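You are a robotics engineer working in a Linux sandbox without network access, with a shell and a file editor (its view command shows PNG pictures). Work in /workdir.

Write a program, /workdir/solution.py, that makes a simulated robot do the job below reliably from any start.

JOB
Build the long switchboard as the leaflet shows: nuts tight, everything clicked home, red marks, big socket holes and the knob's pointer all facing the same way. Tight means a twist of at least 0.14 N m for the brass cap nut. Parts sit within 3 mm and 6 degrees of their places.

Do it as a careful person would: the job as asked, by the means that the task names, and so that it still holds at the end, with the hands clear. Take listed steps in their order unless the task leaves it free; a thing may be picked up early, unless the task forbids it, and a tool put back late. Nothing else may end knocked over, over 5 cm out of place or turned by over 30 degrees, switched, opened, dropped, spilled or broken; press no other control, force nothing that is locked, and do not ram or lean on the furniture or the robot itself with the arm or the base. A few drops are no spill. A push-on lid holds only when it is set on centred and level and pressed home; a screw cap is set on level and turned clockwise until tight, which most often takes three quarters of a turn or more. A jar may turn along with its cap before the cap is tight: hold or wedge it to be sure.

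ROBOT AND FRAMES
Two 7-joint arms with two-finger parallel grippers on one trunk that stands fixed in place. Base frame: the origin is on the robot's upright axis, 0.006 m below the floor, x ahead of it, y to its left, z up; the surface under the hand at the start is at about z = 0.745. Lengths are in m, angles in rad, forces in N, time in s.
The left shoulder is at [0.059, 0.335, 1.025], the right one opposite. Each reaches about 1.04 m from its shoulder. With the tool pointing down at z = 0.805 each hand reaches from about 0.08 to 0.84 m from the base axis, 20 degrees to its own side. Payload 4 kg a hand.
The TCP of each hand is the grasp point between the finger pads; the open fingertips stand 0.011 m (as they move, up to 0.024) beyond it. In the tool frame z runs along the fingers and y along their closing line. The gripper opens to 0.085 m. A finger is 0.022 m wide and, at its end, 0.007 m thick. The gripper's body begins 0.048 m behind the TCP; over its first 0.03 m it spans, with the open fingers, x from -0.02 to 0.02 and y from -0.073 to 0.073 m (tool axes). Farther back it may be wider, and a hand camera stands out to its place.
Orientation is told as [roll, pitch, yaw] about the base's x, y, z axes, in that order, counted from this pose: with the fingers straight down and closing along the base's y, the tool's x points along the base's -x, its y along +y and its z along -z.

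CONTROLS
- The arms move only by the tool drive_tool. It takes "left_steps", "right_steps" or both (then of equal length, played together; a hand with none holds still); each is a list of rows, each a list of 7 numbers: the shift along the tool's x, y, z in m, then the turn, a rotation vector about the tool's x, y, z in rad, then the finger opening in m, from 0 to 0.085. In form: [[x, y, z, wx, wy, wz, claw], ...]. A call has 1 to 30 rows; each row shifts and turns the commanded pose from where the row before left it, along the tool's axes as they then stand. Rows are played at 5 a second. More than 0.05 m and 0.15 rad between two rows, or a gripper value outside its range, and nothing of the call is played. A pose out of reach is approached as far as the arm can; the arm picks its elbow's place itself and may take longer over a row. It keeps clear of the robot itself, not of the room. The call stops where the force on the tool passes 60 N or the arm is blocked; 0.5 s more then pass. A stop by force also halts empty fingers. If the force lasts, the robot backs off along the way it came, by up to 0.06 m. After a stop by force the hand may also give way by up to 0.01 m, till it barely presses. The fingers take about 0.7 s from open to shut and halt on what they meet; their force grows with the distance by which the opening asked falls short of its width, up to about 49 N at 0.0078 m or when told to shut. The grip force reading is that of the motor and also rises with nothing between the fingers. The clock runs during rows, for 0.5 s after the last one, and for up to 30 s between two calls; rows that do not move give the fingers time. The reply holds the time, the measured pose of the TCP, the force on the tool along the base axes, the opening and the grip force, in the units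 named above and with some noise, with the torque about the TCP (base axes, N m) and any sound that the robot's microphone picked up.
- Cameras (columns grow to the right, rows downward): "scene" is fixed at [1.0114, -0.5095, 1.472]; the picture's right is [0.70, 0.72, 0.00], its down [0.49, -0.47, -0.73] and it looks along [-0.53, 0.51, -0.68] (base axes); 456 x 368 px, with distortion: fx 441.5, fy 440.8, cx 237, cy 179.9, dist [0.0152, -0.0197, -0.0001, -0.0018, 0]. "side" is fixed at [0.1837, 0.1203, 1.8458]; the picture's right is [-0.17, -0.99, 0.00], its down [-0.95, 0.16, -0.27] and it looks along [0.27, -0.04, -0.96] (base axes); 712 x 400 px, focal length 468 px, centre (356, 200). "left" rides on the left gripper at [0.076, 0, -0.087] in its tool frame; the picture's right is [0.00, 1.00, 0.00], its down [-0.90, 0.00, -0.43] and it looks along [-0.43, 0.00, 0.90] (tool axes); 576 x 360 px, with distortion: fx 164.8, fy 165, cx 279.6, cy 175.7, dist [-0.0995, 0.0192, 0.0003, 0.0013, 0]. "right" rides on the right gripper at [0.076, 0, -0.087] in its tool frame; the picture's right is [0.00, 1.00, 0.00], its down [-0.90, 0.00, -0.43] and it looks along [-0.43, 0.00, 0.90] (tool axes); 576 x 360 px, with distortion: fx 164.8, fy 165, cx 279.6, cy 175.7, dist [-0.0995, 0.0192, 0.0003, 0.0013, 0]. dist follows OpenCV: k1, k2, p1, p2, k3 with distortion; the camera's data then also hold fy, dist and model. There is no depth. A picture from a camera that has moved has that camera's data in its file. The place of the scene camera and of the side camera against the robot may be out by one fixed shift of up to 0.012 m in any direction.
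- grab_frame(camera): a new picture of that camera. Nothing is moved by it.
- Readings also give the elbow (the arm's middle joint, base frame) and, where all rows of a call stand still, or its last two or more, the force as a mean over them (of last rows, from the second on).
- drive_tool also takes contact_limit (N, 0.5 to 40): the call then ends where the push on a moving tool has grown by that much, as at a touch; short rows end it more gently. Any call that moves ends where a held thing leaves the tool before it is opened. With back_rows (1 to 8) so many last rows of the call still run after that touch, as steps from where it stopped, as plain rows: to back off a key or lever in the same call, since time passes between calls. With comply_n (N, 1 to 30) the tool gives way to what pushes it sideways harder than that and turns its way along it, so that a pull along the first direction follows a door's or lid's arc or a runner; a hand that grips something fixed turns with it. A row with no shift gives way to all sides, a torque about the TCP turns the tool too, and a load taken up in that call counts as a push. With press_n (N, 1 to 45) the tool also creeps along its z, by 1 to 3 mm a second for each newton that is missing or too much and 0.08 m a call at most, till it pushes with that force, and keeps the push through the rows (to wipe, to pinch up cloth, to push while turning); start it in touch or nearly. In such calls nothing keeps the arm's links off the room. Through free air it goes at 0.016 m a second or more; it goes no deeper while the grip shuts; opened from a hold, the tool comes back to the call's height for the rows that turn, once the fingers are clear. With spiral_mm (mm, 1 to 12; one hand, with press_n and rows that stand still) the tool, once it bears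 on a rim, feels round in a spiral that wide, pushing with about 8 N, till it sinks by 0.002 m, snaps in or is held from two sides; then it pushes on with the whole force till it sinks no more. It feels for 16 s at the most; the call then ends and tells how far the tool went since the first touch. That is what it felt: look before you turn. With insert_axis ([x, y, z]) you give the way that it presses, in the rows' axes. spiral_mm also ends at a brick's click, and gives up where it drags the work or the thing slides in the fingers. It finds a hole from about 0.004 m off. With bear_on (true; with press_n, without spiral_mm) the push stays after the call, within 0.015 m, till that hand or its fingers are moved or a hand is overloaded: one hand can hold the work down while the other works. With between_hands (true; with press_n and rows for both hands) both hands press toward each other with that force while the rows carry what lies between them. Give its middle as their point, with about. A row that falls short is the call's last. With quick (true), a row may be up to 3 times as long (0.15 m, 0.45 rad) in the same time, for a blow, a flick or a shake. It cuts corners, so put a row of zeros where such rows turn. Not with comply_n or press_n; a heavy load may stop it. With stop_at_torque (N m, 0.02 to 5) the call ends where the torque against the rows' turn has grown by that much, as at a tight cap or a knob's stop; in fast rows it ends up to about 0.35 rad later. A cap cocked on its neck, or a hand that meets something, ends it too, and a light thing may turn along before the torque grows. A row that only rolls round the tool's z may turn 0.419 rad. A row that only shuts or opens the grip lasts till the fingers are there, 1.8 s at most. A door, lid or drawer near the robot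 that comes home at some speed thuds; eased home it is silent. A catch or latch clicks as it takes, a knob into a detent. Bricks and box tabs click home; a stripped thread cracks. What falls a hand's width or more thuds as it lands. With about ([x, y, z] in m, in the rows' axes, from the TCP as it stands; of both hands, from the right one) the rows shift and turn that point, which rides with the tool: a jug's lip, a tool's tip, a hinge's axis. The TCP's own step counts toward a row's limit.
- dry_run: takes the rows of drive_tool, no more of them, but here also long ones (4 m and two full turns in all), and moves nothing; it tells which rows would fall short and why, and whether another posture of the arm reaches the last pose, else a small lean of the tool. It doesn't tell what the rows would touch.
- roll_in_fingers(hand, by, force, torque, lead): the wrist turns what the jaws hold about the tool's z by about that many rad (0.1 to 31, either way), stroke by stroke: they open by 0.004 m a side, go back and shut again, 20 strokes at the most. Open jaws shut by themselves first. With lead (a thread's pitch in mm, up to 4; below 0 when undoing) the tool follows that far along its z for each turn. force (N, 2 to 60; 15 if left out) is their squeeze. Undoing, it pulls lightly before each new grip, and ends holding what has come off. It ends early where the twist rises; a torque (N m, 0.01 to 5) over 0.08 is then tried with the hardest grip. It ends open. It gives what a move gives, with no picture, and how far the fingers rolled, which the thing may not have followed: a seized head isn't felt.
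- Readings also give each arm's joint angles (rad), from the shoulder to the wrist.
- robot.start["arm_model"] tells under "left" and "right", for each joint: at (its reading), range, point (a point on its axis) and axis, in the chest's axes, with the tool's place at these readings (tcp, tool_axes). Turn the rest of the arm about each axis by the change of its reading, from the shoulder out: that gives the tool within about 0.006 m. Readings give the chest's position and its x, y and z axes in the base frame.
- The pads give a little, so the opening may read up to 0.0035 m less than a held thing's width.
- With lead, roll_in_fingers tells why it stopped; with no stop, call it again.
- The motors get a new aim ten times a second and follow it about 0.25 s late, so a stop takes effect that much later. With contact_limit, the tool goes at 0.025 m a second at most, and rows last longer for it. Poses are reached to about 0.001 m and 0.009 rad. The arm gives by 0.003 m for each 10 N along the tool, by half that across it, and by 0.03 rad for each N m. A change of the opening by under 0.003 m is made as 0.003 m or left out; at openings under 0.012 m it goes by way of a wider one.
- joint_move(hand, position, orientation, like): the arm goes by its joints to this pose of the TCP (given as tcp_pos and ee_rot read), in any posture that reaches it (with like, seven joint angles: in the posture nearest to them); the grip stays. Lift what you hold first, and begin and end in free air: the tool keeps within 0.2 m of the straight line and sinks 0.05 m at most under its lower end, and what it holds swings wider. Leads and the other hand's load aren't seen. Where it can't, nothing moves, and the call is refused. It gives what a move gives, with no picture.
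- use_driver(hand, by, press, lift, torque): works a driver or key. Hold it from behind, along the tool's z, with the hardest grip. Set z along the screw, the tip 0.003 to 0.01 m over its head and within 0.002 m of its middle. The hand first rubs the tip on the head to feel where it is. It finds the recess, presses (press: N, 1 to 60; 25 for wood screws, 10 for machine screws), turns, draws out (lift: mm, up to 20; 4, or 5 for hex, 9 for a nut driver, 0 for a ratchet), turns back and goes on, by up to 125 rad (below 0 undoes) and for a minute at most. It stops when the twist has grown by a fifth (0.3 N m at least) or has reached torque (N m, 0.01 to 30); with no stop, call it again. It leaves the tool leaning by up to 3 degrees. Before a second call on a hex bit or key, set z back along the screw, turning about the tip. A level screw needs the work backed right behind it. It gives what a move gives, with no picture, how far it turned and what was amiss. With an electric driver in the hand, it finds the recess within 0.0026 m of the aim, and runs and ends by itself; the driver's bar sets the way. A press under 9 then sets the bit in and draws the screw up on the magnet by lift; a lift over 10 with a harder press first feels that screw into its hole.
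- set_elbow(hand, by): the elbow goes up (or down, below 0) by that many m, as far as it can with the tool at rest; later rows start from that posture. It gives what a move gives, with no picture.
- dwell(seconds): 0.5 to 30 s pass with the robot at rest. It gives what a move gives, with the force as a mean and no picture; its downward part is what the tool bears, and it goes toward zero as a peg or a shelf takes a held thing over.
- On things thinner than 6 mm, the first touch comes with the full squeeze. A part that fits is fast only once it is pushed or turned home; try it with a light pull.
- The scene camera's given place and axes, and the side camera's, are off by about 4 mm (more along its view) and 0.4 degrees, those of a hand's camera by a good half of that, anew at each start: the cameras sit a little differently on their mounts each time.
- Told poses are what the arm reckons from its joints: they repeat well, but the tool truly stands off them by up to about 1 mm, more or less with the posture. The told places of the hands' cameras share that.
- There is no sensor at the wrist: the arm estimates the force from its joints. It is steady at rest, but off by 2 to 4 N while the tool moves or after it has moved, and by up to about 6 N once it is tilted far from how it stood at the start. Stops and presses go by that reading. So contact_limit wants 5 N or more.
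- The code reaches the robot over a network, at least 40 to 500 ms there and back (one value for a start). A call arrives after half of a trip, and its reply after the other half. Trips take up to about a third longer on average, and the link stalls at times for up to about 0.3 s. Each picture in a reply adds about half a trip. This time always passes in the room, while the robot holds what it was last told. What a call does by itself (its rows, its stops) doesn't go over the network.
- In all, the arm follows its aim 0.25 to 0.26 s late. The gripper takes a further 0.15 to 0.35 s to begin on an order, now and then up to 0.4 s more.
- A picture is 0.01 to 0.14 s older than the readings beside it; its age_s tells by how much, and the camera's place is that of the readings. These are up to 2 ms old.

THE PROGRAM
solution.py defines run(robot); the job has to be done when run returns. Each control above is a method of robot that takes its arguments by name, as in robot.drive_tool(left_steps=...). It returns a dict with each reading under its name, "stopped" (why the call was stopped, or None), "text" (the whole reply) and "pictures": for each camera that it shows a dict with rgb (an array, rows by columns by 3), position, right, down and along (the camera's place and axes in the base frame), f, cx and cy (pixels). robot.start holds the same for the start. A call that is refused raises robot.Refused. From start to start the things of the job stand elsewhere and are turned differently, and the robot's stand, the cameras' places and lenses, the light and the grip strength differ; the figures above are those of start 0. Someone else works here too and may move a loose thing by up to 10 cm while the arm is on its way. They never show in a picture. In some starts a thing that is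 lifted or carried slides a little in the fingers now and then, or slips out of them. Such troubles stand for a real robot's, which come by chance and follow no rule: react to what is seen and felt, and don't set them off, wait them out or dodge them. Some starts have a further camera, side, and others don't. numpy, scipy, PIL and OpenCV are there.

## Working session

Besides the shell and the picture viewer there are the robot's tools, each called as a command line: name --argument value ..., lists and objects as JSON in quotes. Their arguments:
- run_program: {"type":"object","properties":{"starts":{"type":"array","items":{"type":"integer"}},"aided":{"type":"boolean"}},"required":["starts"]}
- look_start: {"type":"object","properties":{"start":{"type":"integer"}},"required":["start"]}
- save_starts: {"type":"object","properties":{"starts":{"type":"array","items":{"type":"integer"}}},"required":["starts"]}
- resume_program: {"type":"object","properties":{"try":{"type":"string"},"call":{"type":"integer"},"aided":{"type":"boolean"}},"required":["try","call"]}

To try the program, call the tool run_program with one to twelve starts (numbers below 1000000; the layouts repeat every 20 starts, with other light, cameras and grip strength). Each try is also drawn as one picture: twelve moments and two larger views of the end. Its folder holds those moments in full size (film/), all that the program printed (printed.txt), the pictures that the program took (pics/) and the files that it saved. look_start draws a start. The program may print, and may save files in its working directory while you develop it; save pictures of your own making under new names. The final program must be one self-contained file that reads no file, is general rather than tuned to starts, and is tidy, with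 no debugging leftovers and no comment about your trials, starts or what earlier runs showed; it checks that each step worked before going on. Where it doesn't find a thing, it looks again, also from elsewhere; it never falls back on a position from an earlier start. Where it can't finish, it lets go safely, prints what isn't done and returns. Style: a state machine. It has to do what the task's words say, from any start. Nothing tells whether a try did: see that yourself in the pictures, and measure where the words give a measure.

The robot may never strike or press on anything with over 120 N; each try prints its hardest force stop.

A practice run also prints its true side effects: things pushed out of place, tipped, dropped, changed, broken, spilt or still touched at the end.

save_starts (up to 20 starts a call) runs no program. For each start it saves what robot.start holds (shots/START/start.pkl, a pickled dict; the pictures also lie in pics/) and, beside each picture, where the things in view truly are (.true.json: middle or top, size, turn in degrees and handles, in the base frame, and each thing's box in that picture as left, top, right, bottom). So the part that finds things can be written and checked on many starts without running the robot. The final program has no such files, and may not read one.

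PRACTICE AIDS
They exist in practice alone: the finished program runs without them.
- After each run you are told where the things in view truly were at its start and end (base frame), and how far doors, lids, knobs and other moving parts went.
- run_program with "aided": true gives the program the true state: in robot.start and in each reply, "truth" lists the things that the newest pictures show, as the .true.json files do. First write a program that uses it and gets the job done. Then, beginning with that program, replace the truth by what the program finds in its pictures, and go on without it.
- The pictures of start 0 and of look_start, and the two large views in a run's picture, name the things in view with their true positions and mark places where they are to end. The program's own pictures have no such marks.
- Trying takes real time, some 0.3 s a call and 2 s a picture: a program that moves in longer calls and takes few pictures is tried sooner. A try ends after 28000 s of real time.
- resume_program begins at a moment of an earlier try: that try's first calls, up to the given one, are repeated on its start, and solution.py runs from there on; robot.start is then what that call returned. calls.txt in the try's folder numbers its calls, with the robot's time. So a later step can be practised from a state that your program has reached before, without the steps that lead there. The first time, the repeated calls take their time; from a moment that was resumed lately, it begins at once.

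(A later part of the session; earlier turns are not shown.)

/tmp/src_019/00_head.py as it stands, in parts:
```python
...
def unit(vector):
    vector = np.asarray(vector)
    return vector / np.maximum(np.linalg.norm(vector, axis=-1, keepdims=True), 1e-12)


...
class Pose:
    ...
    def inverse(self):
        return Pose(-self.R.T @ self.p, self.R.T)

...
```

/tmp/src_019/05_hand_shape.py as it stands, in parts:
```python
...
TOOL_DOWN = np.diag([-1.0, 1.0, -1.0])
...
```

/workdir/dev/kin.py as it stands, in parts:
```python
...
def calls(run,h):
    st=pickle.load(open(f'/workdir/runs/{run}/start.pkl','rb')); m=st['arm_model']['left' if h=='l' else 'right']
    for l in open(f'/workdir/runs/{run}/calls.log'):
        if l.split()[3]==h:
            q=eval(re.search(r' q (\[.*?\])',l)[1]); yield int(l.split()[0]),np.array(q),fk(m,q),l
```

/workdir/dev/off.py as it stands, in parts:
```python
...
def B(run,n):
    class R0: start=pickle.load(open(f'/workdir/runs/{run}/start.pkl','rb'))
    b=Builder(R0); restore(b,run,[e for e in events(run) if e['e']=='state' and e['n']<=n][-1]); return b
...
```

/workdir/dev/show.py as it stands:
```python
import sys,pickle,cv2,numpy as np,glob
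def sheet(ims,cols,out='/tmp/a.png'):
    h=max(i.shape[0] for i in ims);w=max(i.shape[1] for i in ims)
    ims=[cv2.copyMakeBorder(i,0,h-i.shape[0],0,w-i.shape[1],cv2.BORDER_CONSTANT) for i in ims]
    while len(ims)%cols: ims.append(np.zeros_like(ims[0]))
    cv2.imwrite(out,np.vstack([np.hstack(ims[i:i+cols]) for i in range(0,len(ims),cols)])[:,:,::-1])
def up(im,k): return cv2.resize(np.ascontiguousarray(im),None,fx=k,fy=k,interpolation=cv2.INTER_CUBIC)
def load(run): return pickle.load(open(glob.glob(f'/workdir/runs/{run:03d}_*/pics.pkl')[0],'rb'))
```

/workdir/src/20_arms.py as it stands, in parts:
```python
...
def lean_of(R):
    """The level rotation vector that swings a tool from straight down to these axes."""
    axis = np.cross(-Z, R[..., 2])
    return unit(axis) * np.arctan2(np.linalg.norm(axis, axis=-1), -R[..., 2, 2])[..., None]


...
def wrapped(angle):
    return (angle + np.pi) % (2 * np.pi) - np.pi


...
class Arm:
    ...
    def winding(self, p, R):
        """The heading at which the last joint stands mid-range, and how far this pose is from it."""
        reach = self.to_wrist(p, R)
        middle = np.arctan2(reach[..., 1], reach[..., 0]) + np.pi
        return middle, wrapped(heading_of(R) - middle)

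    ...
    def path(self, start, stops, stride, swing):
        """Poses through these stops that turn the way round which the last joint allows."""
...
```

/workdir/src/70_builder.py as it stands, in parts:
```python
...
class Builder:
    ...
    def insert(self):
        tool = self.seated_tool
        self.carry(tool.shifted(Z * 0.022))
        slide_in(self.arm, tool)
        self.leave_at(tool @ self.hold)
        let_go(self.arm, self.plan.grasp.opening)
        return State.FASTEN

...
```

```bash
cd /workdir && cat src/70_builder.py
```

```text
# ---------------------------------------------------------------------------
# The state machine
# ---------------------------------------------------------------------------

MOST_SETBACKS, MOST_STOPOVERS = 8, 10
SLIGHTLY, ANYHOW = [0.003] * 3 + [1e-5, 1e-5, 0.01], [0.004] * 3 + [0.004, 0.004, 0.03]


class State(Enum):
    FIND_KIT = auto()
    CALIBRATE = auto()
    SURVEY = auto()
    CHOOSE = auto()
    LOCATE = auto()
    PICK = auto()
    SET_DOWN = auto()
    ALIGN = auto()
    INSERT = auto()
    FASTEN = auto()
    RECOVER = auto()
    FINISH = auto()
    DONE = auto()


@dataclass(eq=False)
class Job:
    """A part to fit: its kind, where its top belongs (mm from the middle of the plate's top), and what it goes on."""
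    kind: str
    x: float
    z: float
    needs: str = "plate"
    stopovers: int = 0
    setbacks: int = 0

    def __str__(self):
        return f"{self.kind} at {self.x:+.0f} mm"


def leaflet():
    """The jobs in the leaflet's order."""
    slot = dict(SLOTS)
    return [Job("plate", 0, 0, "box"), Job("nut", STUD_X, 13.7), Job("nut", -STUD_X, 13.7),
            *(Job(kind, x, FLANGE) for step in ("socket", "switch", "holder", "lamp", "fan")
              for kind, x in SLOTS if kind == step),
            Job("knob", slot["fan"], 22, "fan"), Job("carrier", slot["holder"], 17.3, "holder")]


class Builder:
    """Each state is a method of the same name that returns the next state or raises a Setback."""

    def __init__(self, robot):
        self.rig = Rig(robot)
        self.views = [View(arm.camera, robot.start["pictures"][arm.name], arm.width) for arm in self.rig.arms]
        self.jobs, self.failed = leaflet(), []
        self.plate, self.scale = None, 1.0
        self.bench = self.stock = None
        self.surveys = self.sought_in_vain = 0
        self.plan = self.hold = None

    def run(self):
        state = State.FIND_KIT
        while state is not State.DONE:
            state = self.step(state)

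    def step(self, state):
        try:
            return getattr(self, state.name.lower())()
        except Setback as setback:
            print(f"{self.job}, {state.name}: {setback}")
            self.job.setbacks += 1
            return State.RECOVER if self.job.setbacks < MOST_SETBACKS + 3 else State.FINISH

    # ---- what the states share ----

    @property
    def job(self):
        return self.jobs[0]

    @property
    def arm(self):
        return self.plan.arm

    @property
    def seat(self):
        if self.job.kind == "plate":
            return self.bench.pose(0, 0, PLATE_THICKNESS)
        return self.plate @ Pose(np.array([self.job.x, 0, self.job.z]) * MM * self.scale)

    @property
    def seated_tool(self):
        """Where the tool is when the held part is in its seat, turned the way that was planned."""
        seat = min(equivalent_seats(self.seat, self.job.kind), key=lambda pose: pose.gap(self.plan.goal)[1])
        return seat @ self.hold.inverse

    def terrain(self, without=None):
        return Terrain(self.bench, self.stock.obstacles(without))

    def best_plan(self, parts):
        fee = 10 + 4 * self.job.stopovers
        plans = [Planner(self.rig.arms, self.terrain(part), part, self.seat, fee).best() for part in parts]
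        if not any(plans):
            for arm in self.rig.arms:
                arm.shunned.clear()
            for part in parts:
                self.stock.forget(part)
            raise Setback("there is no way to take it")
        return min(filter(None, plans), key=lambda plan: plan.cost)

    def park(self, arm):
        goal = parking_pose(arm)
        if arm.pose.gap(goal)[0] > 0.02:
            arm.go(arm.within_reach(arm.pose.shifted(Z * max(goal.p[2] - 0.06 - arm.pose.p[2], 0))), exact=False)
            arm.opening = WIDE_OPEN
            arm.go(goal, quick=True)

    def make_room_for(self, arm):
        self.park(next(other for other in self.rig.arms if other is not arm))

    def travel(self, goal, opening):
        """Bring the empty hand over everything to a pose, changing its opening on the way."""
        up, *onward = self.terrain().route(self.arm, goal, np.vstack(hand_clouds(*sorted([self.arm.opening, opening]))))
        self.arm.go(up)
        self.arm.grip(opening)
        self.arm.go(*onward, quick=True)

    def carry(self, goal):
        cloud = np.vstack([*hand_clouds(*[self.plan.grasp.width] * 2), self.hold(self.plan.part.shape.cloud[::20])])
        self.arm.go(*self.terrain().route(self.arm, goal, cloud))
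        if not self.arm.holding:
            raise Setback("it slipped out of the fingers")

    def porch(self, tool):
        """From the tool's pose at the seat, the pose in front of the box in which part and seat are both in view."""
        return tool.shifted(self.bench.box.R @ [0, -0.105, 0.04])

    def refit_plate(self, views, spread=SLIGHTLY):
        filled = [self.plate.inverse(part.pose.p)[0] / MM / self.scale for part in self.stock.fitted] if self.stock else []
        edges = sum((cutout for cutout, (_, x) in zip(CUTOUTS, SLOTS) if not np.isclose(x, filled, atol=10).any()), PLATE_RIM)
        plate, fit = refit(views, self.plate, self.scale, [(edges, BLUE)], spread)
        if fit.share > 0.35:
            self.plate = plate
        return fit.share > 0.35

    def seek_plate(self, arm):
        """Fit the plate where it was last seen, or else wherever it shows now."""
        for height in (0.17, 0.27):
            views = []
            for x in (-0.14, -0.03):
                arm.go(camera_over(arm, self.bench.box, [x * arm.side, -0.05, height], 180 + 90 * arm.side),
                       quick=True, exact=False)
                views.append(arm.look())
            for guess in [self.plate] + [spot_plate(view, self.plate.p[2]) for view in views]:
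                if guess:
                    self.plate = refit(views, guess, self.scale, [(PLATE_RIM, BLUE)], 3 * np.array(ANYHOW), (10, 8, 6, 3))[0]
                    if self.refit_plate(views, ANYHOW):
                        return
        raise Setback("it is not in sight")

    # ---- the states ----

    def find_kit(self):
        for x, y in ((0.5, 0.25), (0.4, 0.4), (0.6, 0.2)):
            guesses = list(filter(None, (spot_plate(view, TABLE_HEIGHT + 0.028) for view in self.views)))
            if guesses:
                break
            self.rig.go({arm: Pose([x, y * arm.side, TABLE_HEIGHT + 0.3], pointing_down(180)) for arm in self.rig.arms})
            self.views = [arm.look() for arm in self.rig.arms]
        else:
            raise Setback("the kit is not in sight")
        self.rig.go({arm: camera_over(arm, guesses[0], [-0.25 * arm.side, 0.03, 0.28], 180) for arm in self.rig.arms},
                    quick=True, exact=False)
        views, self.views = self.views + [arm.look() for arm in self.rig.arms], []
        self.plate, self.scale, _ = calibrate(views, guesses[0], 1.0, PLATE_RIM, (10, 10, 6, 4, 2))
        return State.CALIBRATE

    def calibrate(self):
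        """Find how the cameras sit on the hands by looking at the plate and by touching it; then find the box."""
        views = []
        for arm in self.rig.arms:
            self.make_room_for(arm)
            for x, y, z, turned, roll in ((-0.16, 0.06, 0.17, 90, 0), (-0.02, 0.1, 0.17, 90, 0), (-0.1, 0.08, 0.2, 0, -30),
                                          (0.13, 0.04, 0.18, -90, 0)):
                arm.go(camera_over(arm, self.plate, [x * arm.side, y, z], 180 + turned * arm.side, roll * arm.side),
                       quick=True, exact=False)
                views.append(arm.look())
        plate, scale, _ = calibrate(views, self.plate, self.scale, PLATE_RIM, (7, 7, 4, 2))
        self.plate, self.scale, fit = calibrate(views, plate, scale, PLATE_EDGES, (2, 1.5, 1.5))
        if fit.share < 0.5:
            raise Setback("the pictures of it do not agree")
        box = self.plate @ Pose(-PLATE_ON_BATTENS * MM * self.scale)
        for arm in reversed(self.rig.arms):
            self.make_room_for(arm)
            batten = Pose(X * -BATTEN_X * arm.side * MM * self.scale)
            arm.go(Pose(self.plate(batten.p) + Z * 0.08, touching_axes(arm, self.plate @ batten)), quick=True)
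            if not self.refit_plate([arm.look()]):
                raise Setback("it is not where it was")
            arm.camera.mount = arm.camera.mount.shifted(-Z * touch(arm, self.plate @ batten, BESIDE_CUTOUTS, below=0.007))
            rise(arm, 0.07)
        box, fit = refit(views, box, self.scale, [(BOX_EDGES, ORANGE)], SLIGHTLY)
        if fit.share < 0.25:
            raise Setback("the box is not in sight")
        self.bench = Bench(box, self.scale)
        self.stock = Stock(self.bench, [job.kind for job in self.jobs[1:]])
        return State.SURVEY

    def survey(self):
        """Sweep both cameras over the bench, along another zigzag each time."""
        views = []
        for arm in self.rig.arms:
            self.park(arm)
        for step in range(9):
            y, z = (-0.13, 0.01)[(step + self.surveys) % 2], 0.125 + 0.03 * (self.job.kind != "plate")
            self.rig.go({arm: camera_over(arm, self.bench.box, [step / 16 - 0.25 - 0.28 * arm.side, y, z], 180 + 90 * arm.side)
                         for arm in self.rig.arms}, quick=True, exact=False)
            views += [arm.look() for arm in self.rig.arms]
        if not self.surveys:
            self.bench.balance(views)
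            self.bench.chart_surroundings(views)
        self.stock.update(views)
        self.surveys, self.sought_in_vain = self.surveys + 1, self.stock.missing
        return State.CHOOSE

    def choose(self):
        while self.jobs and (self.job.setbacks >= MOST_SETBACKS or self.job.stopovers >= MOST_STOPOVERS
                             or self.job.needs in [job.kind for job in self.failed]):
            self.failed.append(self.jobs.pop(0))
        if not self.jobs:
            return State.FINISH
        parts = [part for part in [Part(self.stock.shapes["plate"], self.plate), *self.stock.loose] if part.kind == self.job.kind]
        if not parts or self.stock.missing > self.sought_in_vain:
            self.job.setbacks += 2 * (not parts)
            return State.SURVEY
        self.plan = self.best_plan(parts)
        return State.LOCATE

    def locate(self):
        """Look closely at the chosen part and plan anew for how it lies now."""
        arm, part = self.arm, self.plan.part
        self.make_room_for(arm)
        if part.kind == "plate":
            self.seek_plate(arm)
            self.plan = self.best_plan([Part(part.shape, self.plate)])
            return State.PICK
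        views = []
        heading = np.degrees(heading_of(self.plan.pick.R)) + (0, 45, -45)[int(self.job.setbacks) % 3]
        for tool in viewpoints(arm, self.terrain(), part.centre, heading):
            self.travel(tool, WIDE_OPEN)
            views.append(arm.look())
        self.stock.forget(part)
        others = self.stock.loose
        self.stock.update(views, part.centre)
        found = [seen for seen in self.stock.loose if seen not in others and seen.kind == self.job.kind
                 and np.linalg.norm(seen.centre - part.centre) < 0.03]
        if not found:
            self.job.setbacks += 1
            return State.CHOOSE
        self.plan = self.best_plan(found)
        return State.PICK

    def pick(self):
        arm, plan = self.arm, self.plan
        self.make_room_for(arm)
        onward = [self.porch(plan.place)] * plan.fits + [plan.place.shifted(Z * 0.04), plan.place]
        beyond_reach = arm.first_out_of_reach([backed_off(plan.pick), plan.pick, plan.pick.shifted(Z * 0.05), *onward])
        if beyond_reach:
            arm.shunned.append(min(plan.pick, plan.place, key=beyond_reach.gap))
            self.job.setbacks += 0.2
            self.plan = self.best_plan([plan.part])
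            return State.PICK if self.job.setbacks < MOST_SETBACKS else State.CHOOSE
        self.travel(backed_off(plan.pick), plan.grasp.opening)
        self.hold = take(arm, plan)
        self.stock.forget(plan.part)
        return State.ALIGN if plan.fits else State.SET_DOWN

    def set_down(self):
        tool = self.plan.goal @ self.hold.inverse
        self.carry(tool.shifted(Z * 0.012))
        put_down(self.arm, tool, self.plan.grasp.opening)
        self.leave_at(self.plan.goal)
        self.job.stopovers += 1
        return State.CHOOSE

    def leave_at(self, pose):
        """Note that the part is out of the hand and about where it must be."""
        self.plan, self.hold = replace(self.plan, part=replace(self.plan.part, pose=pose)), None
        if self.job.kind == "plate":
            self.plate = pose
        else:
            self.stock.expect(self.plan.part)

    def align(self):
        """From in front of the box, see where the seat is now."""
        self.carry(self.porch(self.plan.place))
        view = self.arm.look()
        if self.job.kind == "plate":
            held, _ = refit([view], view.tool @ self.hold, self.scale, [(PLATE_EDGES, BLUE)], SLIGHTLY)
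            self.hold = view.tool.inverse @ held
            self.bench.box, _ = refit([view], self.bench.box, self.scale, [(BOX_EDGES, ORANGE)], SLIGHTLY)
        elif not self.refit_plate([view]):
            raise Setback("the plate is not where it was")
        return State.INSERT

    def insert(self):
        tool = self.seated_tool
        self.carry(tool.shifted(Z * 0.022))
        slide_in(self.arm, tool)
        self.leave_at(tool @ self.hold)
        let_go(self.arm, self.plan.grasp.opening)
        return State.FASTEN

    def fasten(self):
        arm, kind = self.arm, self.job.kind
        if kind == "plate":
            self.seek_plate(arm)
            holes = np.outer([-STUD_X, STUD_X], X) * MM * self.scale
            if np.linalg.norm(self.plate(holes) - self.seat(holes), axis=1).max() > 4 * MM:
                raise Setback("it does not lie flat on the box")
            self.plate = self.seat
            self.bench.mount_plate()
        else:
            if kind == "nut":
                screw_tight(arm, self.seat, self.plate, self.plan.grasp.width)
            else:
                click_home(arm, self.seat, self.plate, ON_FLANGE_ENDS if kind in CUTOUT_SIZE else SHUT,
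                           centring_axes if kind == "knob" else touching_axes)
            self.stock.forget(self.plan.part)
            self.stock.fitted.append(self.plan.part)
        self.jobs.pop(0)
        for arm in self.rig.arms:
            arm.shunned.clear()
        return State.CHOOSE

    def recover(self):
        """Put back what is held, get the hand clear, and look where the part has got to."""
        if not self.stock:
            for arm in self.rig.arms:
                self.park(arm)
                arm.camera.mount = arm.camera.told_mount
            return State.FIND_KIT
        if not self.plan:
            return State.CHOOSE
        arm = self.arm
        arm.drive(arm.rest(4))
        if self.hold and arm.holding:
            self.plan = replace(self.plan, goal=self.plan.part.pose)
            return State.SET_DOWN
        if self.hold:
            fallen = arm.pose @ self.hold
            spot = self.bench.local(fallen(self.plan.part.shape.centre))
            self.leave_at(fallen.shifted(Z * (self.bench.height[cells_under(spot)] + 10 - spot[2]) * MM))
        arm.grip(max(arm.opening, self.plan.grasp.opening))
        arm.go(backed_off(arm.pose), exact=False)
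        return State.LOCATE if self.job.setbacks < MOST_SETBACKS and self.plan.part in self.stock.loose else State.CHOOSE

    def finish(self):
        for arm in self.rig.arms:
            try:
                if arm.holding:
                    put_down(arm, arm.aim.shifted(-Z * 0.085), self.plan.grasp.opening)
                self.park(arm)
            except Setback as setback:
                print(f"The {arm.name} hand is not parked: {setback}")
        undone = self.failed + self.jobs
        print(f"Not done: {', '.join(map(str, undone))}." if undone else "The switchboard is built.")
        return State.DONE


def run(robot):
    Builder(robot).run()
```

```bash
cd /workdir && cat dev/harness.py dev/mk.sh dev/ed.py dev/off.py dev/mock.py dev/tr.sh dev/kin.py; ls runs | tail -40; df -h /workdir | tail -1
```

```text
# ======================= dev harness =======================
import pickle as _pk, time as _tm, os as _os, traceback as _tb, json as _js, zlib as _zl
np.set_printoptions(precision=1,suppress=True,linewidth=250)
def log(*a): print(*a,file=open('log.txt','a'))
def six(P): return np.r_[P.p*1e3,np.degrees(turn_vector(P.R))]
def _ev(**k): _pk.dump(k,open('events.pkl','ab'))
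def _pp(P): return None if P is None else (P.p,P.R)
def _part(p): return (p.kind,_pp(p.pose),p.score)
_NAMES={'clip-in socket':'socket','clip-in switch':'switch','brass cap nut':'nut','fan speed module':'fan','fuse carrier':'carrier','fuse holder':'holder','pilot lamp module':'lamp','fan speed knob':'knob','long cover plate':'plate'}
class _Spy:
    def __init__(s,robot): s.r=robot; s.n=0; s.start=robot.start; s.Refused=robot.Refused; s.truth=None; s.t=0; s.b=None; s.z=None
    def __getattr__(s,name):
        def f(**kw):
            s.n+=1
            try: r=getattr(s.r,name)(**kw)
            except s.Refused as e: log('   REFUSED',name,e); raise
            if name=='grab_frame': s.truth=r.get('truth'); s.pic=r['pictures'][kw['camera']]; return r
            if name=='dry_run':
                if 'fall short' in r['text']: log('   dry',r['text'][:260])
                return r
            s.t=r.get('time_s',s.t)
            for h in HANDS:
                rows=kw.get(h+'_steps')
                if rows or kw.get('hand')==h:
                    if s.z: s.h.append('%s%.1f'%('s'*('spiral_mm' in kw),(r[h+'_tcp_pos'][2]-s.z)*1e3))
                    o={k:v for k,v in kw.items() if 'steps' not in k and v and k not in('hand','insert_axis')}
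                    print(s.n,s.t,name[:5],h[0],len(rows or []),o or '',np.array(r[h+'_tcp_pos'])*1e3,np.degrees(r[h+'_ee_rot']),'w',r[h+'_grip_width'],'F',r[h+'_ft_force'],'q',r[h+'_joint angles'],r.get('heard') or '',(r['stopped'] or '')[:150],file=open('calls.log','a'))
            if r.get('heard'): log('   heard',r['heard'],kw.get('press_n'))
            if name=='roll_in_fingers': log('   roll %.0f'%r.get('fingers rolled',0),(r['stopped'] or '')[:170])
            return r
        return f
_look=Arm.look
def _look2(a):
    v=_look(a); s=a.rig.robot; s.tool=v.tool
    _ev(e='view',n=s.n,hand=a.name,pic={k:x for k,x in s.pic.items() if k!='rgb'},opening=v.opening,mount=_pp(a.camera.mount),truth=s.truth); return v
Arm.look=_look2
_touch=touch
def touch(*a,**k):
    h=_touch(*a,**k); log('   touch %.1f'%(h*1e3)); return h
_si=slide_in
def slide_in(a,tool):
    log('   hold',_vs(Part(_S.b.plan.part.shape,_S.tool@_S.b.hold))); _S.z=tool.p[2]; _S.h=[]
    try: _si(a,tool)
    finally: log('   in',*_S.h); _S.z=None
def _vs(part):
    T=[t for t in _S.truth or [] if t['name'] in _NAMES]
    if not T: return ''
    c=part.shape.corners; c=part.pose((c.min(0)+c.max(0))/2); t=min(T,key=lambda t:np.linalg.norm(t['centre']-c))
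    yaw=np.degrees(wrapped(np.arctan2(part.pose.R[1,0],part.pose.R[0,0])-np.radians(t['yaw'])))
    return '<%s%s yaw%.0f tilt%d>'%('' if _NAMES[t['name']]==part.kind else 'IS '+t['name'],(c-t['centre'])*1e3,yaw,t['tilt'])
def _desc(pl,b):
    g=pl.grasp; h=[h for h in pl.part.shape.handles if h.width==g.width][0]; o=g.tool.R.T@(g.tool.p-h.centre)*1e3+[0,0,fingertip(g.width)*1e3]
    return '%s t%.0f sc%.0f %s %s c%.0f w%.0f gap%.0f off%.0f d%.0f th%.0f lean %.0f/%.0f%s'%(b.local(pl.part.centre).round(),pl.part.pose.tilt,pl.part.score,pl.arm.name[0],'FIT' if pl.fits else 'set',pl.cost,g.width*1e3,(g.opening-g.width)*500,o[0],o[2],180-g.tool.tilt,180-pl.pick.tilt,180-pl.place.tilt,'' if pl.fits else ' -> %s t%.0f'%(b.local(pl.goal.p)[:2].round(),pl.goal.tilt))
def _snap(b,state):
    d=dict(e='state',state=state.name,n=_S.n,t=_S.t,plate=_pp(b.plate),scale=b.scale,mounts=[_pp(a.camera.mount) for a in b.rig.arms],greys=[a.camera.grey for a in b.rig.arms],
           openings=[a.opening for a in b.rig.arms],jobs=[vars(j).copy() for j in b.jobs],hold=_pp(b.hold),surveys=b.surveys)
    if b.stock: d.update(box=_pp(b.bench.box),finds=[[_part(p) for p in f.values()] for f in b.stock.finds],fitted=[_part(p) for p in b.stock.fitted])
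    if b.plan: g=b.plan.grasp; d['plan']=(b.rig.arms.index(b.arm),_part(b.plan.part),(_pp(g.tool),g.width,g.opening,g.cost),_pp(b.plan.goal),b.plan.fits,b.plan.cost)
    if b.surveys and not _os.path.exists('maps.npz'): np.savez_compressed('maps.npz',h=b.bench.height,s=b.bench.surface,c=b.stock.cables)
    _ev(**d)
def events(run):
    out=[]
    with open(f'/workdir/runs/{run}/events.pkl','rb') as f:
        while f.peek(1): out.append(_pk.load(f))
    return out
def restore(b,run,d):
    b.plate=Pose(*d['plate']); b.scale=d['scale']; b.jobs=[Job(**{k:v for k,v in j.items() if k in Job.__dataclass_fields__}) for j in d['jobs']]; b.surveys=d['surveys']; b.hold=d['hold'] and Pose(*d['hold'])
    for a,m,g,o in zip(b.rig.arms,d['mounts'],d['greys'],d['openings']): a.camera.mount=Pose(*m); a.camera.grey=g; a.opening=o
    if 'box' not in d: return
    b.bench=Bench(Pose(*d['box']),b.scale); b.stock=st=Stock(b.bench,[j.kind for j in leaflet()[1:]])
    if b.surveys: m=np.load(f'/workdir/runs/{run}/maps.npz'); b.bench.height,b.bench.surface,st.cables=m['h'],m['s'],m['c']
    if not b.jobs or b.job.kind!='plate': b.bench.mount_plate()
    mk=lambda p: Part(st.shapes[p[0]],Pose(*p[1]),p[2])
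    st.finds=[{p[0]:mk(p) for p in f} for f in d['finds']]; st.fitted=[mk(p) for p in d['fitted']]
    if 'plan' in d:
        i,p,g,goal,fits,c=d['plan']; part=([q for f in st.finds for q in f.values() if q.kind==p[0] and np.allclose(q.pose.p,p[1][0])]+[mk(p)])[0]
        b.plan=Plan(b.rig.arms[i],part,Grasp(Pose(*g[0]),*g[1:]),Pose(*goal),bool(fits),c)
def run(robot):
    global _S
    _S=_Spy(robot); state=State.FIND_KIT; sn=int(_os.getcwd().split('start')[-1])
    try:
        if robot.start['time_s']>0:
            src=_js.load(open('/workdir/dev/resume.json'))[str(sn)]
            _S.start=_pk.load(open(f'/workdir/runs/{src}/start.pkl','rb')); b=Builder(_S); b.rig.call('dwell',seconds=0.5)
            d=min([e for e in events(src) if e['e']=='state'],key=lambda e:abs(e['t']-robot.start['time_s'])); restore(b,src,d); state=State[d['state']]
            b.job.setbacks=0
            for a in b.rig.arms: a.aim=a.pose
        else: b=Builder(_S)
        _S.b=b; _pk.dump(_S.start,open('start.pkl','wb'))
        while state is not State.DONE and not _os.path.exists('/tmp/stop_all') and not _os.path.exists('stop'):
            _snap(b,state); was=state; job=b.jobs and b.job; n=_S.n; f=getattr(b,state.name.lower())
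            def wrap():
                try: return f()
                except Setback as e: log('  !!',was.name,'@%d'%n,str(e)[:200]); raise
            setattr(b,was.name.lower(),wrap); state=b.step(state); delattr(b,was.name.lower())
            if was is State.LOCATE: log('@%d %.0fs'%(n,_S.t),job,*((_desc(b.plan,b.bench),_vs(b.plan.part)) if state is State.PICK else ['!! not found']))
            elif was in(State.SURVEY,State.CALIBRATE,State.FINISH): log('@%d %.0fs'%(n,_S.t),was.name,'k%.3f'%b.scale,'missing',b.stock and b.stock.missing,'cpu %.0f'%_tm.process_time(),'MB',__import__('resource').getrusage(0).ru_maxrss>>10,[str(j) for j in b.failed] or '')
        _snap(b,state)
    except Exception: log(_tb.format_exc())
cat /workdir/src/*.py /workdir/dev/harness.py > /workdir/solution.py; rm -f /tmp/stop_all; python -m pyflakes /workdir/solution.py 2>/dev/null | head; python -c "import ast;ast.parse(open('/workdir/solution.py').read())"
def rep(f,*pairs):
    f=__import__('glob').glob(f'/workdir/src/{f}*')[0] if '/' not in f else '/workdir/'+f
    s=open(f).read()
    for a,b in zip(pairs[::2],pairs[1::2]):
        if isinstance(a,tuple):
            assert s.count(a[0])==1,(f,a[0],s.count(a[0])); i=s.index(a[0]); j=len(s) if a[1] is None else s.index(a[1],i+1); s=s[:i]+b+s[j:]
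        else:
            assert s.count(a)==1,(f,a,s.count(a)); s=s.replace(a,b)
    open(f,'w').write(s)
"""Offline access to a run: B(run, call) -> Builder at the last state change at or before that call; V(run,b,call) -> View."""
import os,sys,pickle,time
os.environ['OPENBLAS_NUM_THREADS']='1'
import glob
open('/tmp/solh_%d.py'%os.getpid(),'w').write(''.join(open(f).read() for f in sorted(glob.glob('/workdir/src/*.py'))+['/workdir/dev/harness.py']))
sys.dont_write_bytecode=True; sys.path[:0]=['/tmp','/workdir/dev']
S=__import__('solh_%d'%os.getpid()); os.remove(S.__file__)
globals().update({k:v for k,v in vars(S).items() if not k.startswith('__')})
from show import sheet,up
from functools import lru_cache
events=lru_cache(4)(events); desc=S._desc
def B(run,n):
    class R0: start=pickle.load(open(f'/workdir/runs/{run}/start.pkl','rb'))
    b=Builder(R0); restore(b,run,[e for e in events(run) if e['e']=='state' and e['n']<=n][-1]); return b
def V(run,b,n0,count=1):
    out=[]
    E=[e for e in events(run) if e['e']=='view']; F=sorted(glob.glob(f"/workdir/runs/{run}/pics/*.png"),key=lambda f:int(os.path.basename(f).split('_')[0]))[-len(E):]
    for e,f in [(e,f) for e,f in zip(E,F) if e['n']>n0][:count]:
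        v=View(b.rig.arms[HANDS.index(e['hand'])].camera,dict(e['pic'],rgb=cv2.imread(f)[...,::-1]),e['opening']); v.truth=e['truth']; v.n=e['n']; out.append(v)
    return out
def draw(crop,part,z=2,cut=24,text=''):
    im=up(np.clip(crop.rgb*1.25,0,255).astype(np.uint8),z).copy()
    if part is not None:
        sm=part.shape.fine; p=np.float32(crop.eye.inverse(part.centre))[None]; R=np.float32(crop.eye.R.T@part.pose.R)[None]
        line=np.argmax(SIGHT_LINES@(-R[0].T@unit(p[0]))); u,v=crop.pixels(p,R,sm.edge_points)
        for a,b,w in zip(u[0],v[0],sm.lengths[line]):
            if w>0: im[min(int((b+.5)*z),len(im)-1),min(int((a+.5)*z),len(im)-1)]=(0,255,0)
        u,v=crop.pixels(p,R,np.float32(np.array([[0,0,0],[0,.012,0]])-part.shape.centre).T)
        cv2.circle(im,(int((u[0,1]+.5)*z),int((v[0,1]+.5)*z)),1,(0,120,255),-1)
    im=im[cut*z:-cut*z,cut*z:-cut*z].copy()
    for i,t in enumerate(text.split('|')): cv2.putText(im,t,(2,11+12*i),0,0.38,(255,255,0),1)
    return im
def picks(b,part):
    te=b.terrain(part)
    for h in part.shape.handles:
        for a in b.rig.arms:
            o=[(180-T.tilt,180-g[0].tool.tilt,float(a.strain(T)),min(x.cost+te.crowding(part.pose@x.tool,x) for x in g)) for R,_ in h.approaches(0) for g in [h.grasps(R)] for T in [part.pose@g[0].tool] if T.tilt>124]
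            o=sorted(x for x in o if np.isfinite(x).all())
            if o: print(' w%.0f'%(h.width*1e3),a.name[0],' '.join('%.0f/%.0f:%.0f+%.0f'%x for x in sorted(o,key=lambda x:x[2]+x[3])[:5]))
"""Kinematic mock: runs the state machine from a checkpoint with stubbed perception, to catch plain errors."""
import os,sys,pickle,tempfile,random
os.environ['OPENBLAS_NUM_THREADS']='1'
os.system('sh /workdir/dev/mk.sh'); sys.dont_write_bytecode=True; sys.path.insert(0,'/workdir')
import solution as S
from solution import *
run_=sys.argv[1]; trouble=float(sys.argv[2]) if len(sys.argv)>2 else 0
os.chdir(tempfile.mkdtemp()); st=pickle.load(open(f'/workdir/runs/{run_}/start.pkl','rb'))
class M:
    class Refused(Exception): pass
    start=st; r=dict(st)
    def drive_tool(s,**k):
        r=s.r=dict(s.r,stopped=None,heard='snap' if k.get('press_n',0)>20 and random.random()<.4 else None)
        for a in b.rig.arms:
            rows=k.get(a.name+'_steps')
            if not rows: continue
            P=a.pose; lim=3 if k.get('quick') else 1; assert len(rows)<=30
            for w in rows:
                assert all(type(x) is float for x in w) and np.linalg.norm(w[:3])<=.05*lim and np.linalg.norm(w[3:6])<=.15*lim and 0<=w[6]<=.085,w
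                P=P@Pose(w[:3],turn(w[3:6]))
                d=np.linalg.norm(a.to_wrist(P.p,P.R))
                if not a.span[0]-.02<d<a.span[1]+.013: print('reach',b.job,state,round(d,3))
            r[a.name+'_tcp_pos']=P.p; r[a.name+'_ee_rot']=Rotation.from_matrix(P.R@TOOL_DOWN).as_euler('xyz')
            r[a.name+'_joint angles']=[0]*6+[-a.side*a.winding(P.p,P.R)[1]]; r[a.name+'_grip_width']=w[6] or (b.plan.grasp.width if state is not State.FASTEN else 0)
            if w[6]==0 and random.random()<trouble: r['stopped']=random.choice(['the held thing left the tool','force'])
            r['time_s']+=len(rows)/5+.7
        return r
    def roll_in_fingers(s,**k): return dict(s.r,stopped='rose to the torque')
    def dry_run(s,**k): return dict(text='every row is in reach')
    def set_elbow(s,**k): return s.r
    def grab_frame(s,camera):
        a=b.rig.arms[HANDS.index(camera)]; E=a.pose@a.camera.told_mount
        return dict(pictures={camera:dict(st['pictures'][camera],position=E.p,right=E.R[:,0],down=E.R[:,1],along=E.R[:,2])})
S._S=S._Spy(M()); b=S._S.b=Builder(S._S); restore(b,run_,[e for e in events(run_) if e.get('state')=='CHOOSE'][0])
S.refit=lambda v,p,*a: (p,Fit(0,1,1,0)); S.spot_plate=lambda *a: None
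f=Arm.feel; Arm.feel=lambda a,g,*r: f(a,g.shifted(Z*.0075),*r)+1 if sys._getframe(1).f_code.co_name=='touch' else f(a,g,*r)
def upd(s,views,near=None):
    p=b.plan.part; t=p.pose.tilt; g=p.pose
    if b.job.stopovers:
        r=max(x for x in RESTS[p.kind] if x<=t+10); R=spin(unit(np.cross(g.R[:,2],Z)),t-r)@g.R; q=p.centre-R@p.shape.centre; q[2]=p.corners[:,2].min()-np.min(p.shape.corners@R[2]); g=Pose(q,R)
    s.expect(Part(p.shape,g,2000))
Stock.update=upd
state=State.CHOOSE
while state is not State.DONE: state=b.step(state)
import time; print('robot s',S._S.t,'calls',S._S.n,'cpu',time.process_time())
# troubles of a run: sh dev/tr.sh 020 [width]
for d in /workdir/runs/$1_start*; do r=$(basename $d); echo "== $r picks $(grep -c ' FIT \| set c' $d/log.txt) snaps $(grep -o 'snap .*' $d/log.txt | sort | uniq -c | tr -s ' \n' ' ' | sed 's/ snap /x/g')"; sh /workdir/dev/sl.sh $r | grep '!!\|IS \|Trace\|thud\|dry\|missing [1-9] ' | sed 's/|hold <[^>]*>//; s/|touch [-0-9.]*//g; s/|roll [0-9]* *//g; s/the fingers //g; s/the arm was //g; s/ (upper arm on something outside)//g; s/|snap [0-9]*//' | cut -c1-${2:-230}; done
import re,numpy as np,pickle,glob
from scipy.spatial.transform import Rotation as Ro
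np.set_printoptions(precision=3,suppress=True,linewidth=200)
def fk(m,q):
    P=np.array(m['point']+[m['tcp']],float); A=np.array(m['axis'],float)
    for i in range(7):
        R=Ro.from_rotvec(A[i]*(q[i]-m['at'][i])).as_matrix(); P[i+1:]=(P[i+1:]-P[i])@R.T+P[i]; A[i+1:]=A[i+1:]@R.T
    return P+[0,0,1.025]
def calls(run,h):
    st=pickle.load(open(f'/workdir/runs/{run}/start.pkl','rb')); m=st['arm_model']['left' if h=='l' else 'right']
    for l in open(f'/workdir/runs/{run}/calls.log'):
        if l.split()[3]==h:
            q=eval(re.search(r' q (\[.*?\])',l)[1]); yield int(l.split()[0]),np.array(q),fk(m,q),l
007_start1
007_start10
007_start12
007_start13
007_start14
007_start3
007_start5
007_start6
007_start7
007_start8
007_start9
008_start18
008_start2
009_start2
010_start2
011_start2
012_start2
013_start2
014_start2
015_start2
016_start2
017_start0
017_start16
017_start18
017_start2
018_start2
019_start0
019_start18
019_start2
020_start1
020_start10
020_start13
020_start19
020_start3
020_start4
020_start5
020_start7
020_start8
020_start9
021_start7
/dev/vda        252G  2.8G   79G   4% /
```

```bash
cd /workdir && ls runs/020_start5 runs/020_start5/film | head -40; cat dev/sl.sh dev/cl.sh dev/ins.py; sh dev/tr.sh 020 | head -120
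```

```text
runs/020_start5:
calls.log
calls.txt
events.pkl
film
film.png
log.txt
maps.npz
pics
printed.txt
solution.py
start.pkl

runs/020_start5/film:
00_0s.png
01_36s.png
02_63s.png
03_114s.png
04_163s.png
05_373s.png
06_469s.png
07_770s.png
08_1053s.png
09_1365s.png
10_1513s.png
11_1689s.png
# short log: one line per pick
sed -e 's/  */ /g; s/\[ /[/g; s/ \]/]/g; s/the twist at the wrist rose to the torque asked for/TIGHT/; s/ mm / /; s/ at / /; s/\. / /g; s/\.\]/]/g; s/ gap5//; s/ off-\?0//; s/ th0//; s/ lean 0\/0//; s/ tilt0//g; s/ yaw-\?0>/>/g; s/feel short/fs/; s/heard //; s/ t0//g; s/stopped in row [0-9]* ([a-z]* hand): //; s/it sank and bears again.*/sank/; s/; the commanded pose is now the measured one//; s/ \[\]//; s/\[(.fingers rolled., \([0-9]*\)[^]]*\]/\1/; s/ after <[^>]*>//; s/ before//; s/driv/spiral/' /workdir/runs/$1/log.txt | tr '\n' '|' | sed 's/|@/\n@/g; s/| /|/g'; echo
awk -v a=$2 -v b=$3 '$1>=a && $1<=b' /workdir/runs/$1/calls.log | sed -e "s/  */ /g; s/\[ /[/g; s/ \]/]/g; s/\. / /g; s/\.\]/]/g; s/ drive//; s/{'quick': True}/Q/; s/{'contact_limit': \([0-9]*\).0}/C\1/; s/stopped in row [0-9]* ([a-z]* hand): //; s/the force on the tool changed.*/TOUCH/; s/it sank and.*/sank/; ${4:-s/ q \[[^]]*\]//}"
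import sys,re,glob,collections
D=collections.defaultdict(list)
for f in sorted(glob.glob(f'/workdir/runs/{sys.argv[1]}_start*/log.txt')):
    L=open(f).read().split('\n')
    for i,l in enumerate(L):
        if ' FIT ' in l: k=l.split()[2]
        if l.startswith('   in '):
            h=l.split()[1:]; t=re.search(r'touch (.*)',' '.join(L[i+1:i+2])); D[k].append((float(h[-1].strip('s')),float(h[0]),sum('s' in x for x in h),t and float(t[1]),f.split('start')[1][:-8]))
for k,v in D.items():
    print(k,len(v),'spirals',dict(collections.Counter(x[2] for x in v)),'landed',sorted(round(x[1]) for x in v if x[2]),'\n   worst (final/touch/start)',' '.join(f'{x[0]}/{x[3]}/s{x[4]}' for x in sorted(v,key=lambda x:-x[0])[:7]))
== 020_start1 picks 19 snaps  8x25 3x35 1x9 
@481 1078s switch +90 [-327 8 -31] t6 sc1435 l FIT c10 w53 off-6 d4 th8 lean 14/8 <[-0.4 0.2 -1.8] yaw-0 tilt10>|!! PICK @493 met something on their way in
== 020_start10 picks 39 snaps  7x25 4x35 
@276 797s socket -34 [-3 -121 -26] t159 sc1386 r set c47 w54 d2 th135 lean 29/38 -> [304 -119] t97 <[5.6 71.9 9.5] yaw-7>|!! PICK @288 closed to 0 instead of 54 mm
@302 836s socket -34 !! not found
@484 1121s switch +0 [-262 0 -26] sc1390 l FIT c11 w54 d2 th15 lean 15/15 <[0.1 0.7 -0.8]>|!! PICK @497 the part did not come free
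@508 1151s switch +0 [-263 1 -26] sc1452 l FIT c11 w54 d2 th15 lean 15/15 <[-0.1 0.9 -0.8]>|!! PICK @519 the part did not come free
@689 1435s switch +90 [1 -123 -19] t130 sc399 r set c51 w22 d0 th90 lean 52/46 -> [303 -130] t100 <[4.9 -5.3 6.4] yaw7 tilt54>|!! PICK @703 met something on their way in
@711 1467s switch +90 !! not found
@1032 1931s lamp -112 [-431 80 -40] sc1473 l FIT c2 w54 d4 th8 lean 7/8 <[-0.2 0.2 -1.6] yaw180>|in 18.5 s7.8 s7.9 8.3 s8.0|!! INSERT @1056 it did not enter its seat
@1071 2016s lamp -112 [-432 81 -40] sc1470 l FIT c2 w54 d4 th8 lean 8/8 <[-0.9 -0.2 -1.6] yaw180>|in 19.3 s8.3 s8.3 8.4 s9.3|!! INSERT @1094 it did not enter its seat
@1108 2100s lamp -112 [-432 80 -39] sc1474 l FIT c2 w54 d4 th8 lean 7/8 <[-1 0.7 -1.6] yaw180>|in 19.5 s8.1 s8.0 8.3 s8.2 8.4|!! INSERT @1132 it did not enter its seat
== 020_start13 picks 18 snaps  8x25 3x35 1x9 
@661 1394s carrier -135 [105 -221 -48] t90 sc802 r set c22 w30 d0 th45 lean 45/45 -> [300 -95] <[-0.3 -0.9 0] yaw-90 tilt90>|dry right hand would fall short: row 2, 3, 4, 5, 6 (row 2: joint 4 its end (1 is at the shoulder); short 
== 020_start19 picks 32 snaps  10x25 1x35 1x45 
@333 897s switch +0 [-217 -208 -35] t143 sc1009 r set c42 w33 off-6 d0 th150 lean 31/50 -> [355 -95] t100 <IS fuse holder[-6.5 -0.4 9.5] yaw-169 tilt26>|!! PICK @346 closed to 0 instead of 33 mm
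@357 932s switch +0 [-215 -203 -36] t30 sc1107 r FIT c10 w54 d2 lean 30/0 <IS fuse holder[0.6 0.7 0.1] yaw4 tilt29>|in 13.9 s14.7 14.7 s13.0 15.1 s14.0|!! INSERT @381 it did not enter its seat
@396 1035s switch +0 [-216 -204 -37] t28 sc994 r FIT c8 w54 d2 lean 28/0 <IS fuse holder[0.3 0.8 0.3] yaw2 tilt28>|in 17.3 s17.4 17.5 s18.7 18.9 s17.4 17.5|!! INSERT @420 it did not enter its seat
@437 1139s switch +0 [-217 -205 -35] t142 sc1005 l set c55 w54 gap2 off-6 d-3 th112 lean 51/12 -> [5 -125] t100 <IS fuse holder[-5.6 0.1 8.1] yaw-168 tilt29>
@465 1194s switch +0 !! not found
@806 1746s holder -135 [358 -90 -34] t79 sc936 r set c26 w54 d4 th38 lean 42/37 -> [360 -95] <[-0.2 -0.2 -0.5] yaw1 tilt79>|!! PICK @817 blocked
@822 1768s holder -135 [358 -90 -34] t79 sc972 r set c26 w54 d4 th38 lean 42/37 -> [360 -95] <[-0.2 -0.7 -0.2] yaw1 tilt79>|!! PICK @833 met something on their way in
== 020_start3 picks 23 snaps  11x25 1x35 
@247 671s socket -34 [417 83 -37] t25 sc2621 r FIT c3 w52 d4 lean 25/0 <[0.1 -0.2 -1] yaw-0 tilt26>|!! ALIGN @266 it slipped out of the fingers
@272 711s socket -34 !! not found
@378 882s socket +56 !! not found
@728 1426s fan +124 [439 -101 -42] sc2764 r FIT c2 w52 d4 th8 lean 8/8 <[-0 0.4 -0.5]>|in 19.1 s5.5|!! LOCATE @763 blocked
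@763 1475s knob +124 !! not found|!! LOCATE @768 blocked
@768 1480s knob +124 !! not found
@804 1548s carrier -135 [83 -220 -49] t90 sc899 r set c31 w30 gap3 off-6 d2 th52 lean 38/53 -> [-0 -125] <[0.2 0.3 -0.6] yaw90 tilt90>|!! LOCATE @830 blocked
@830 1578s carrier -135 !! not found|!! LOCATE @834 blocked
@834 1582s carrier -135 !! not found|!! LOCATE @838 blocked
@838 1587s carrier -135 !! not found|!! LOCATE @842 blocked
@842 1593s carrier -135 !! not found
== 020_start4 picks 25 snaps  10x25 2x35 
@498 1093s switch +90 [309 -125 -34] t70 sc771 r set c24 w53 d4 th38 lean 33/37 -> [300 -125] <[-0.4 -0.6 0.4] yaw-1 tilt70>|!! SET_DOWN @517 blocked
@525 1132s switch +90 [309 -125 -35] t70 sc952 r set c28 w53 d4 th38 lean 33/37 -> [300 -125] <[-0.5 -1.7 -0.2] yaw-2 tilt70>|!! SET_DOWN @545 blocked
@553 1171s switch +90 [309 -125 -34] t70 sc958 r set c32 w53 d4 th38 lean 33/37 -> [300 -125] <[-0.6 -1.2 0.6] yaw0 tilt70>|!! SET_DOWN @572 blocked
@580 1207s switch +90 [309 -125 -34] t70 sc1042 r set c36 w53 d4 th38 lean 33/37 -> [300 -125] <[0.4 -1.2 0.4] yaw-0 tilt70>|!! SET_DOWN @598 blocked
@607 1245s switch +90 [309 -125 -35] t70 sc927 r set c40 w53 d4 th38 lean 33/37 -> [300 -125] <[0.4 -1.7 -0.4] yaw-1 tilt70>|!! SET_DOWN @626 blocked
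== 020_start5 picks 24 snaps  9x25 2x35 
@425 966s switch +22 [-386 85 -42] sc1530 l FIT c3 w53 d4 <[-0.8 0.1 -0.9]>|!! PICK @437 closed to 0 instead of 53 mm
@447 992s switch +22 !! not found
@618 1222s holder -135 [297 -104 -37] t180 sc810 r set c43 w30 off-6 d4 th135 lean 45/26 -> [300 -89] t109 <[-0 2.5 1.3] yaw180 tilt79>|!! PICK @629 met something on their way in
@636 1244s holder -135 [301 -101 -34] t79 sc1072 r set c22 w53 d4 th45 lean 34/45 -> [-0 -125] <[-0.4 -0.6 -0.2] yaw-2 tilt79>|!! LOCATE @662 blocked
@662 1274s holder -135 !! not found|!! LOCATE @666 blocked
@666 1280s holder -135 !! not found|!! LOCATE @670 blocked
@670 1285s holder -135 !! not found|!! LOCATE @674 blocked
@674 1289s holder -135 !! not found|!! LOCATE @677 blocked
@677 1293s holder -135 !! not found
@816 1516s knob +124 [359 -90 -37] sc619 r FIT c2 w25 d4 <[-0.4 -0.8 -0.8] yaw1>|in 12.0 s2.2|!! LOCATE @860 blocked
@860 1582s carrier -135 !! not found|!! LOCATE @864 blocked
@864 1591s carrier -135 !! not found
== 020_start7 picks 21 snaps  11x25 1x35 
@96 177s nut +163 [349 -213 -49] sc201 r FIT c0 w19 d4 <[-31.5 -27 -11.5] yaw-102>|!! PICK @108 closed to 0 instead of 19 mm
@119 210s nut +163 !! not found
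== 020_start8 picks 24 snaps  9x25 2x35 
@619 1421s holder -135 [-234 -202 -44] sc1682 l FIT c2 w53 d4 th8 lean 8/7 <[-0.5 -0.3 -0.2] yaw180>|dry left hand would fall short: row 7, 8, 9 (row 7: joint 7 its end (1 is at the shoulder); short by 0.031 m and 0.332 rad; anoth
@657 1481s lamp -112 [-314 -67 -31] t5 sc1394 l FIT c14 w53 off6 d2 lean 5/0 <[0.1 -0.5 -1] yaw180 tilt6>|dry left hand would fall short: row 7, 8, 9 (row 7: joint 7 its end (1 is at the shoulder); short by 0.052 m and 0.454 rad; 
@850 1802s carrier -135 [-1 -125 -33] sc761 l FIT c3 w13 d0 th8 lean 7/8 <[0.3 -0.3 -1.2] yaw180>|in 14.2 s2.2|!! FASTEN @881 a pose was out of reach
@889 1858s carrier -135 !! not found
@899 1891s SURVEY k0.965 missing 1 cpu 59 MB 237 
@929 1930s SURVEY k0.965 missing 1 cpu 61 MB 237 
@960 1969s SURVEY k0.965 missing 1 cpu 62 MB 237 
@991 1982s FINISH k0.965 missing 1 cpu 62 MB 237 ['carrier -135 mm']|
== 020_start9 picks 20 snaps  11x25 1x35 
@240 718s socket +56 [232 0 -31] sc2752 r FIT c4 w55 d4 <[0.8 -1.3 -0.6]>|in 1.5|!! LOCATE @277 a pose was out of reach
@277 759s switch -90 !! not found
@427 959s switch +90 [-250 119 -47] t180 sc861 l set c65 w34 off6 d-0 th135 lean 45/45 -> [0 -125] t180 <[-0.7 0.8 2.5] yaw173 tilt180>|dry left hand would fall short: row 5, 6, 7, 8 (row 5: joint 4 its end (1 is at the shoulder);
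@484 1035s switch +90 [5 -128 -35] t70 sc966 l set c27 w55 d4 th45 lean 25/45 -> [-60 -95] <[-0.7 -0.7 -0.3] yaw0 tilt70>|dry left hand would fall short: row 7 (row 7: the arm would meet the robot's body; short by 0.011 m and 0.27
```

View /workdir/start0/pics/000_side.png

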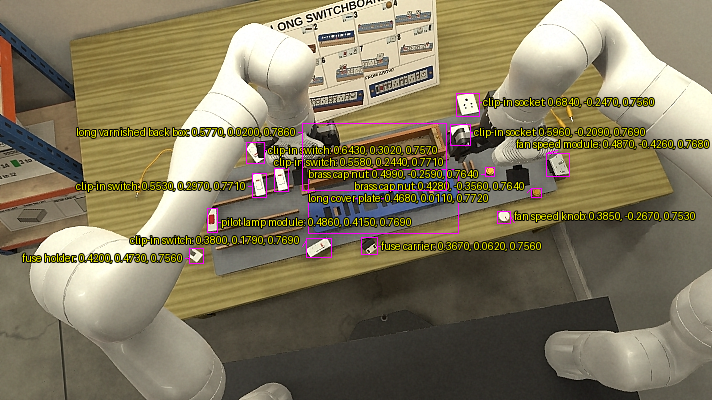

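```bash
cd /workdir && cat > dev/w1.py <<'E'
import sys; sys.path.insert(0,'/workdir/dev')
from off import *
import kin,re
D=[]
for s in (1,3,4,5,7,8,9,10,13,19):
    run=f'020_start{s}'; b=B(run,200)
    for a in b.rig.arms:
        prev=None; ex=[]
        for n,q,P,l in kin.calls(run,a.name[0]):
            m=re.findall(r'\[([^\]]*)\]',l); p=np.array(m[0].split(),float)/1e3; R=Rotation.from_euler('xyz',np.array(m[1].split(),float),degrees=True).as_matrix()@TOOL_DOWN
            sh,el,wr=P[1],P[3],P[5]; r=wr-sh; sd=unit(np.cross(Z,r)); up_=np.cross(unit(r),sd); sw=np.arctan2((el-sh)@sd,(el-sh)@up_)
            mid,w=a.winding(p,R); cur=(sw,p,R,mid+w,r); ex.append(b.bench.box.inverse(el)[0])
            if prev and 'drive' in l:
                D.append((wrapped(sw-prev[0]),np.linalg.norm(p-prev[1]),np.linalg.norm(lean_of(R)-lean_of(prev[2])),cur[3]-prev[3],np.arctan2(r[1],r[0])-np.arctan2(prev[4][1],prev[4][0]),prev[0],s,n,min(np.linalg.norm(r),np.linalg.norm(prev[4]))))
            prev=cur
        print(s,a.name,'shoulder',b.bench.box.inverse(a.shoulder).round(2)*100,'elbow x range %.2f %.2f'%(min(ex),max(ex)))
D=np.array(D); np.set_printoptions(precision=2)
big=D[(np.abs(D[:,5])<0.9)&((D[:,1]>0.02)|(np.abs(D[:,3])>0.1))]
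print(len(big)); A=big[:,[3,4]]; c=np.linalg.lstsq(A,big[:,0],rcond=None)[0]; print(c,np.percentile(np.abs(big[:,0]-A@c),[50,90,99,100]))
for k in ((1,.5,.45),(1.5,.5,.5),(2,.5,.5),(1.5,.8,.5)):
    bound=k[0]*big[:,1]+k[1]*big[:,2]+k[2]*np.abs(big[:,3]); e=np.abs(big[:,0])-bound; print(k,np.percentile(e,[50,90,99,100]))
print(big[np.argsort(-e)[:6]])
E
python dev/w1.py
```

```text
1 left shoulder [-33. -46.  23.] elbow x range -0.62 -0.03
1 right shoulder [ 34. -52.  23.] elbow x range -0.01 0.55
3 left shoulder [-30. -42.  23.] elbow x range -0.68 0.04
3 right shoulder [ 37. -45.  23.] elbow x range -0.00 0.67
4 left shoulder [-29. -52.  23.] elbow x range -0.51 0.05
4 right shoulder [ 38. -48.  23.] elbow x range 0.02 0.66
5 left shoulder [-27. -51.  22.] elbow x range -0.55 0.03
5 right shoulder [ 40. -52.  22.] elbow x range 0.05 0.66
7 left shoulder [-38. -53.  23.] elbow x range -0.60 -0.04
7 right shoulder [ 28. -60.  23.] elbow x range -0.03 0.47
8 left shoulder [-41. -62.  23.] elbow x range -0.75 -0.08
8 right shoulder [ 26. -70.  23.] elbow x range -0.03 0.45
9 left shoulder [-26. -40.  23.] elbow x range -0.24 0.16
9 right shoulder [ 41. -46.  23.] elbow x range 0.03 0.65
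10 left shoulder [-38. -63.  24.] elbow x range -0.56 -0.07
10 right shoulder [ 28. -69.  24.] elbow x range 0.05 0.57
13 left shoulder [-40. -56.  22.] elbow x range -0.79 -0.05
13 right shoulder [ 26. -49.  22.] elbow x range -0.08 0.62
19 left shoulder [-40. -50.  23.] elbow x range -0.59 -0.04
19 right shoulder [ 27. -55.  23.] elbow x range -0.07 0.67
2879
[-0.21  0.13] [0.03 0.18 0.68 1.37]
(1, 0.5, 0.45) [-0.07 -0.02  0.03  0.68]
(1.5, 0.5, 0.5) [-0.14 -0.03  0.02  0.48]
(2, 0.5, 0.5) [-0.2  -0.05 -0.    0.3 ]
(1.5, 0.8, 0.5) [-0.14 -0.03  0.01  0.42]
[[ -1.37   0.35   0.2    0.52  -1.15  -0.72   9.   454.     0.35]
 [ -1.54   0.51   0.     0.82  -1.5    0.55   3.   849.     0.5 ]
 [ -0.42   0.11   0.01   0.01   0.    -0.73   3.   831.     0.35]
 [  0.24   0.03   0.    -0.    -0.02  -0.     5.   806.     0.28]
 [ -0.34   0.15   0.     0.     0.01  -0.02   9.   626.     0.28]
 [ -0.16   0.03   0.     0.    -0.03  -0.15   9.   508.     0.37]]
```

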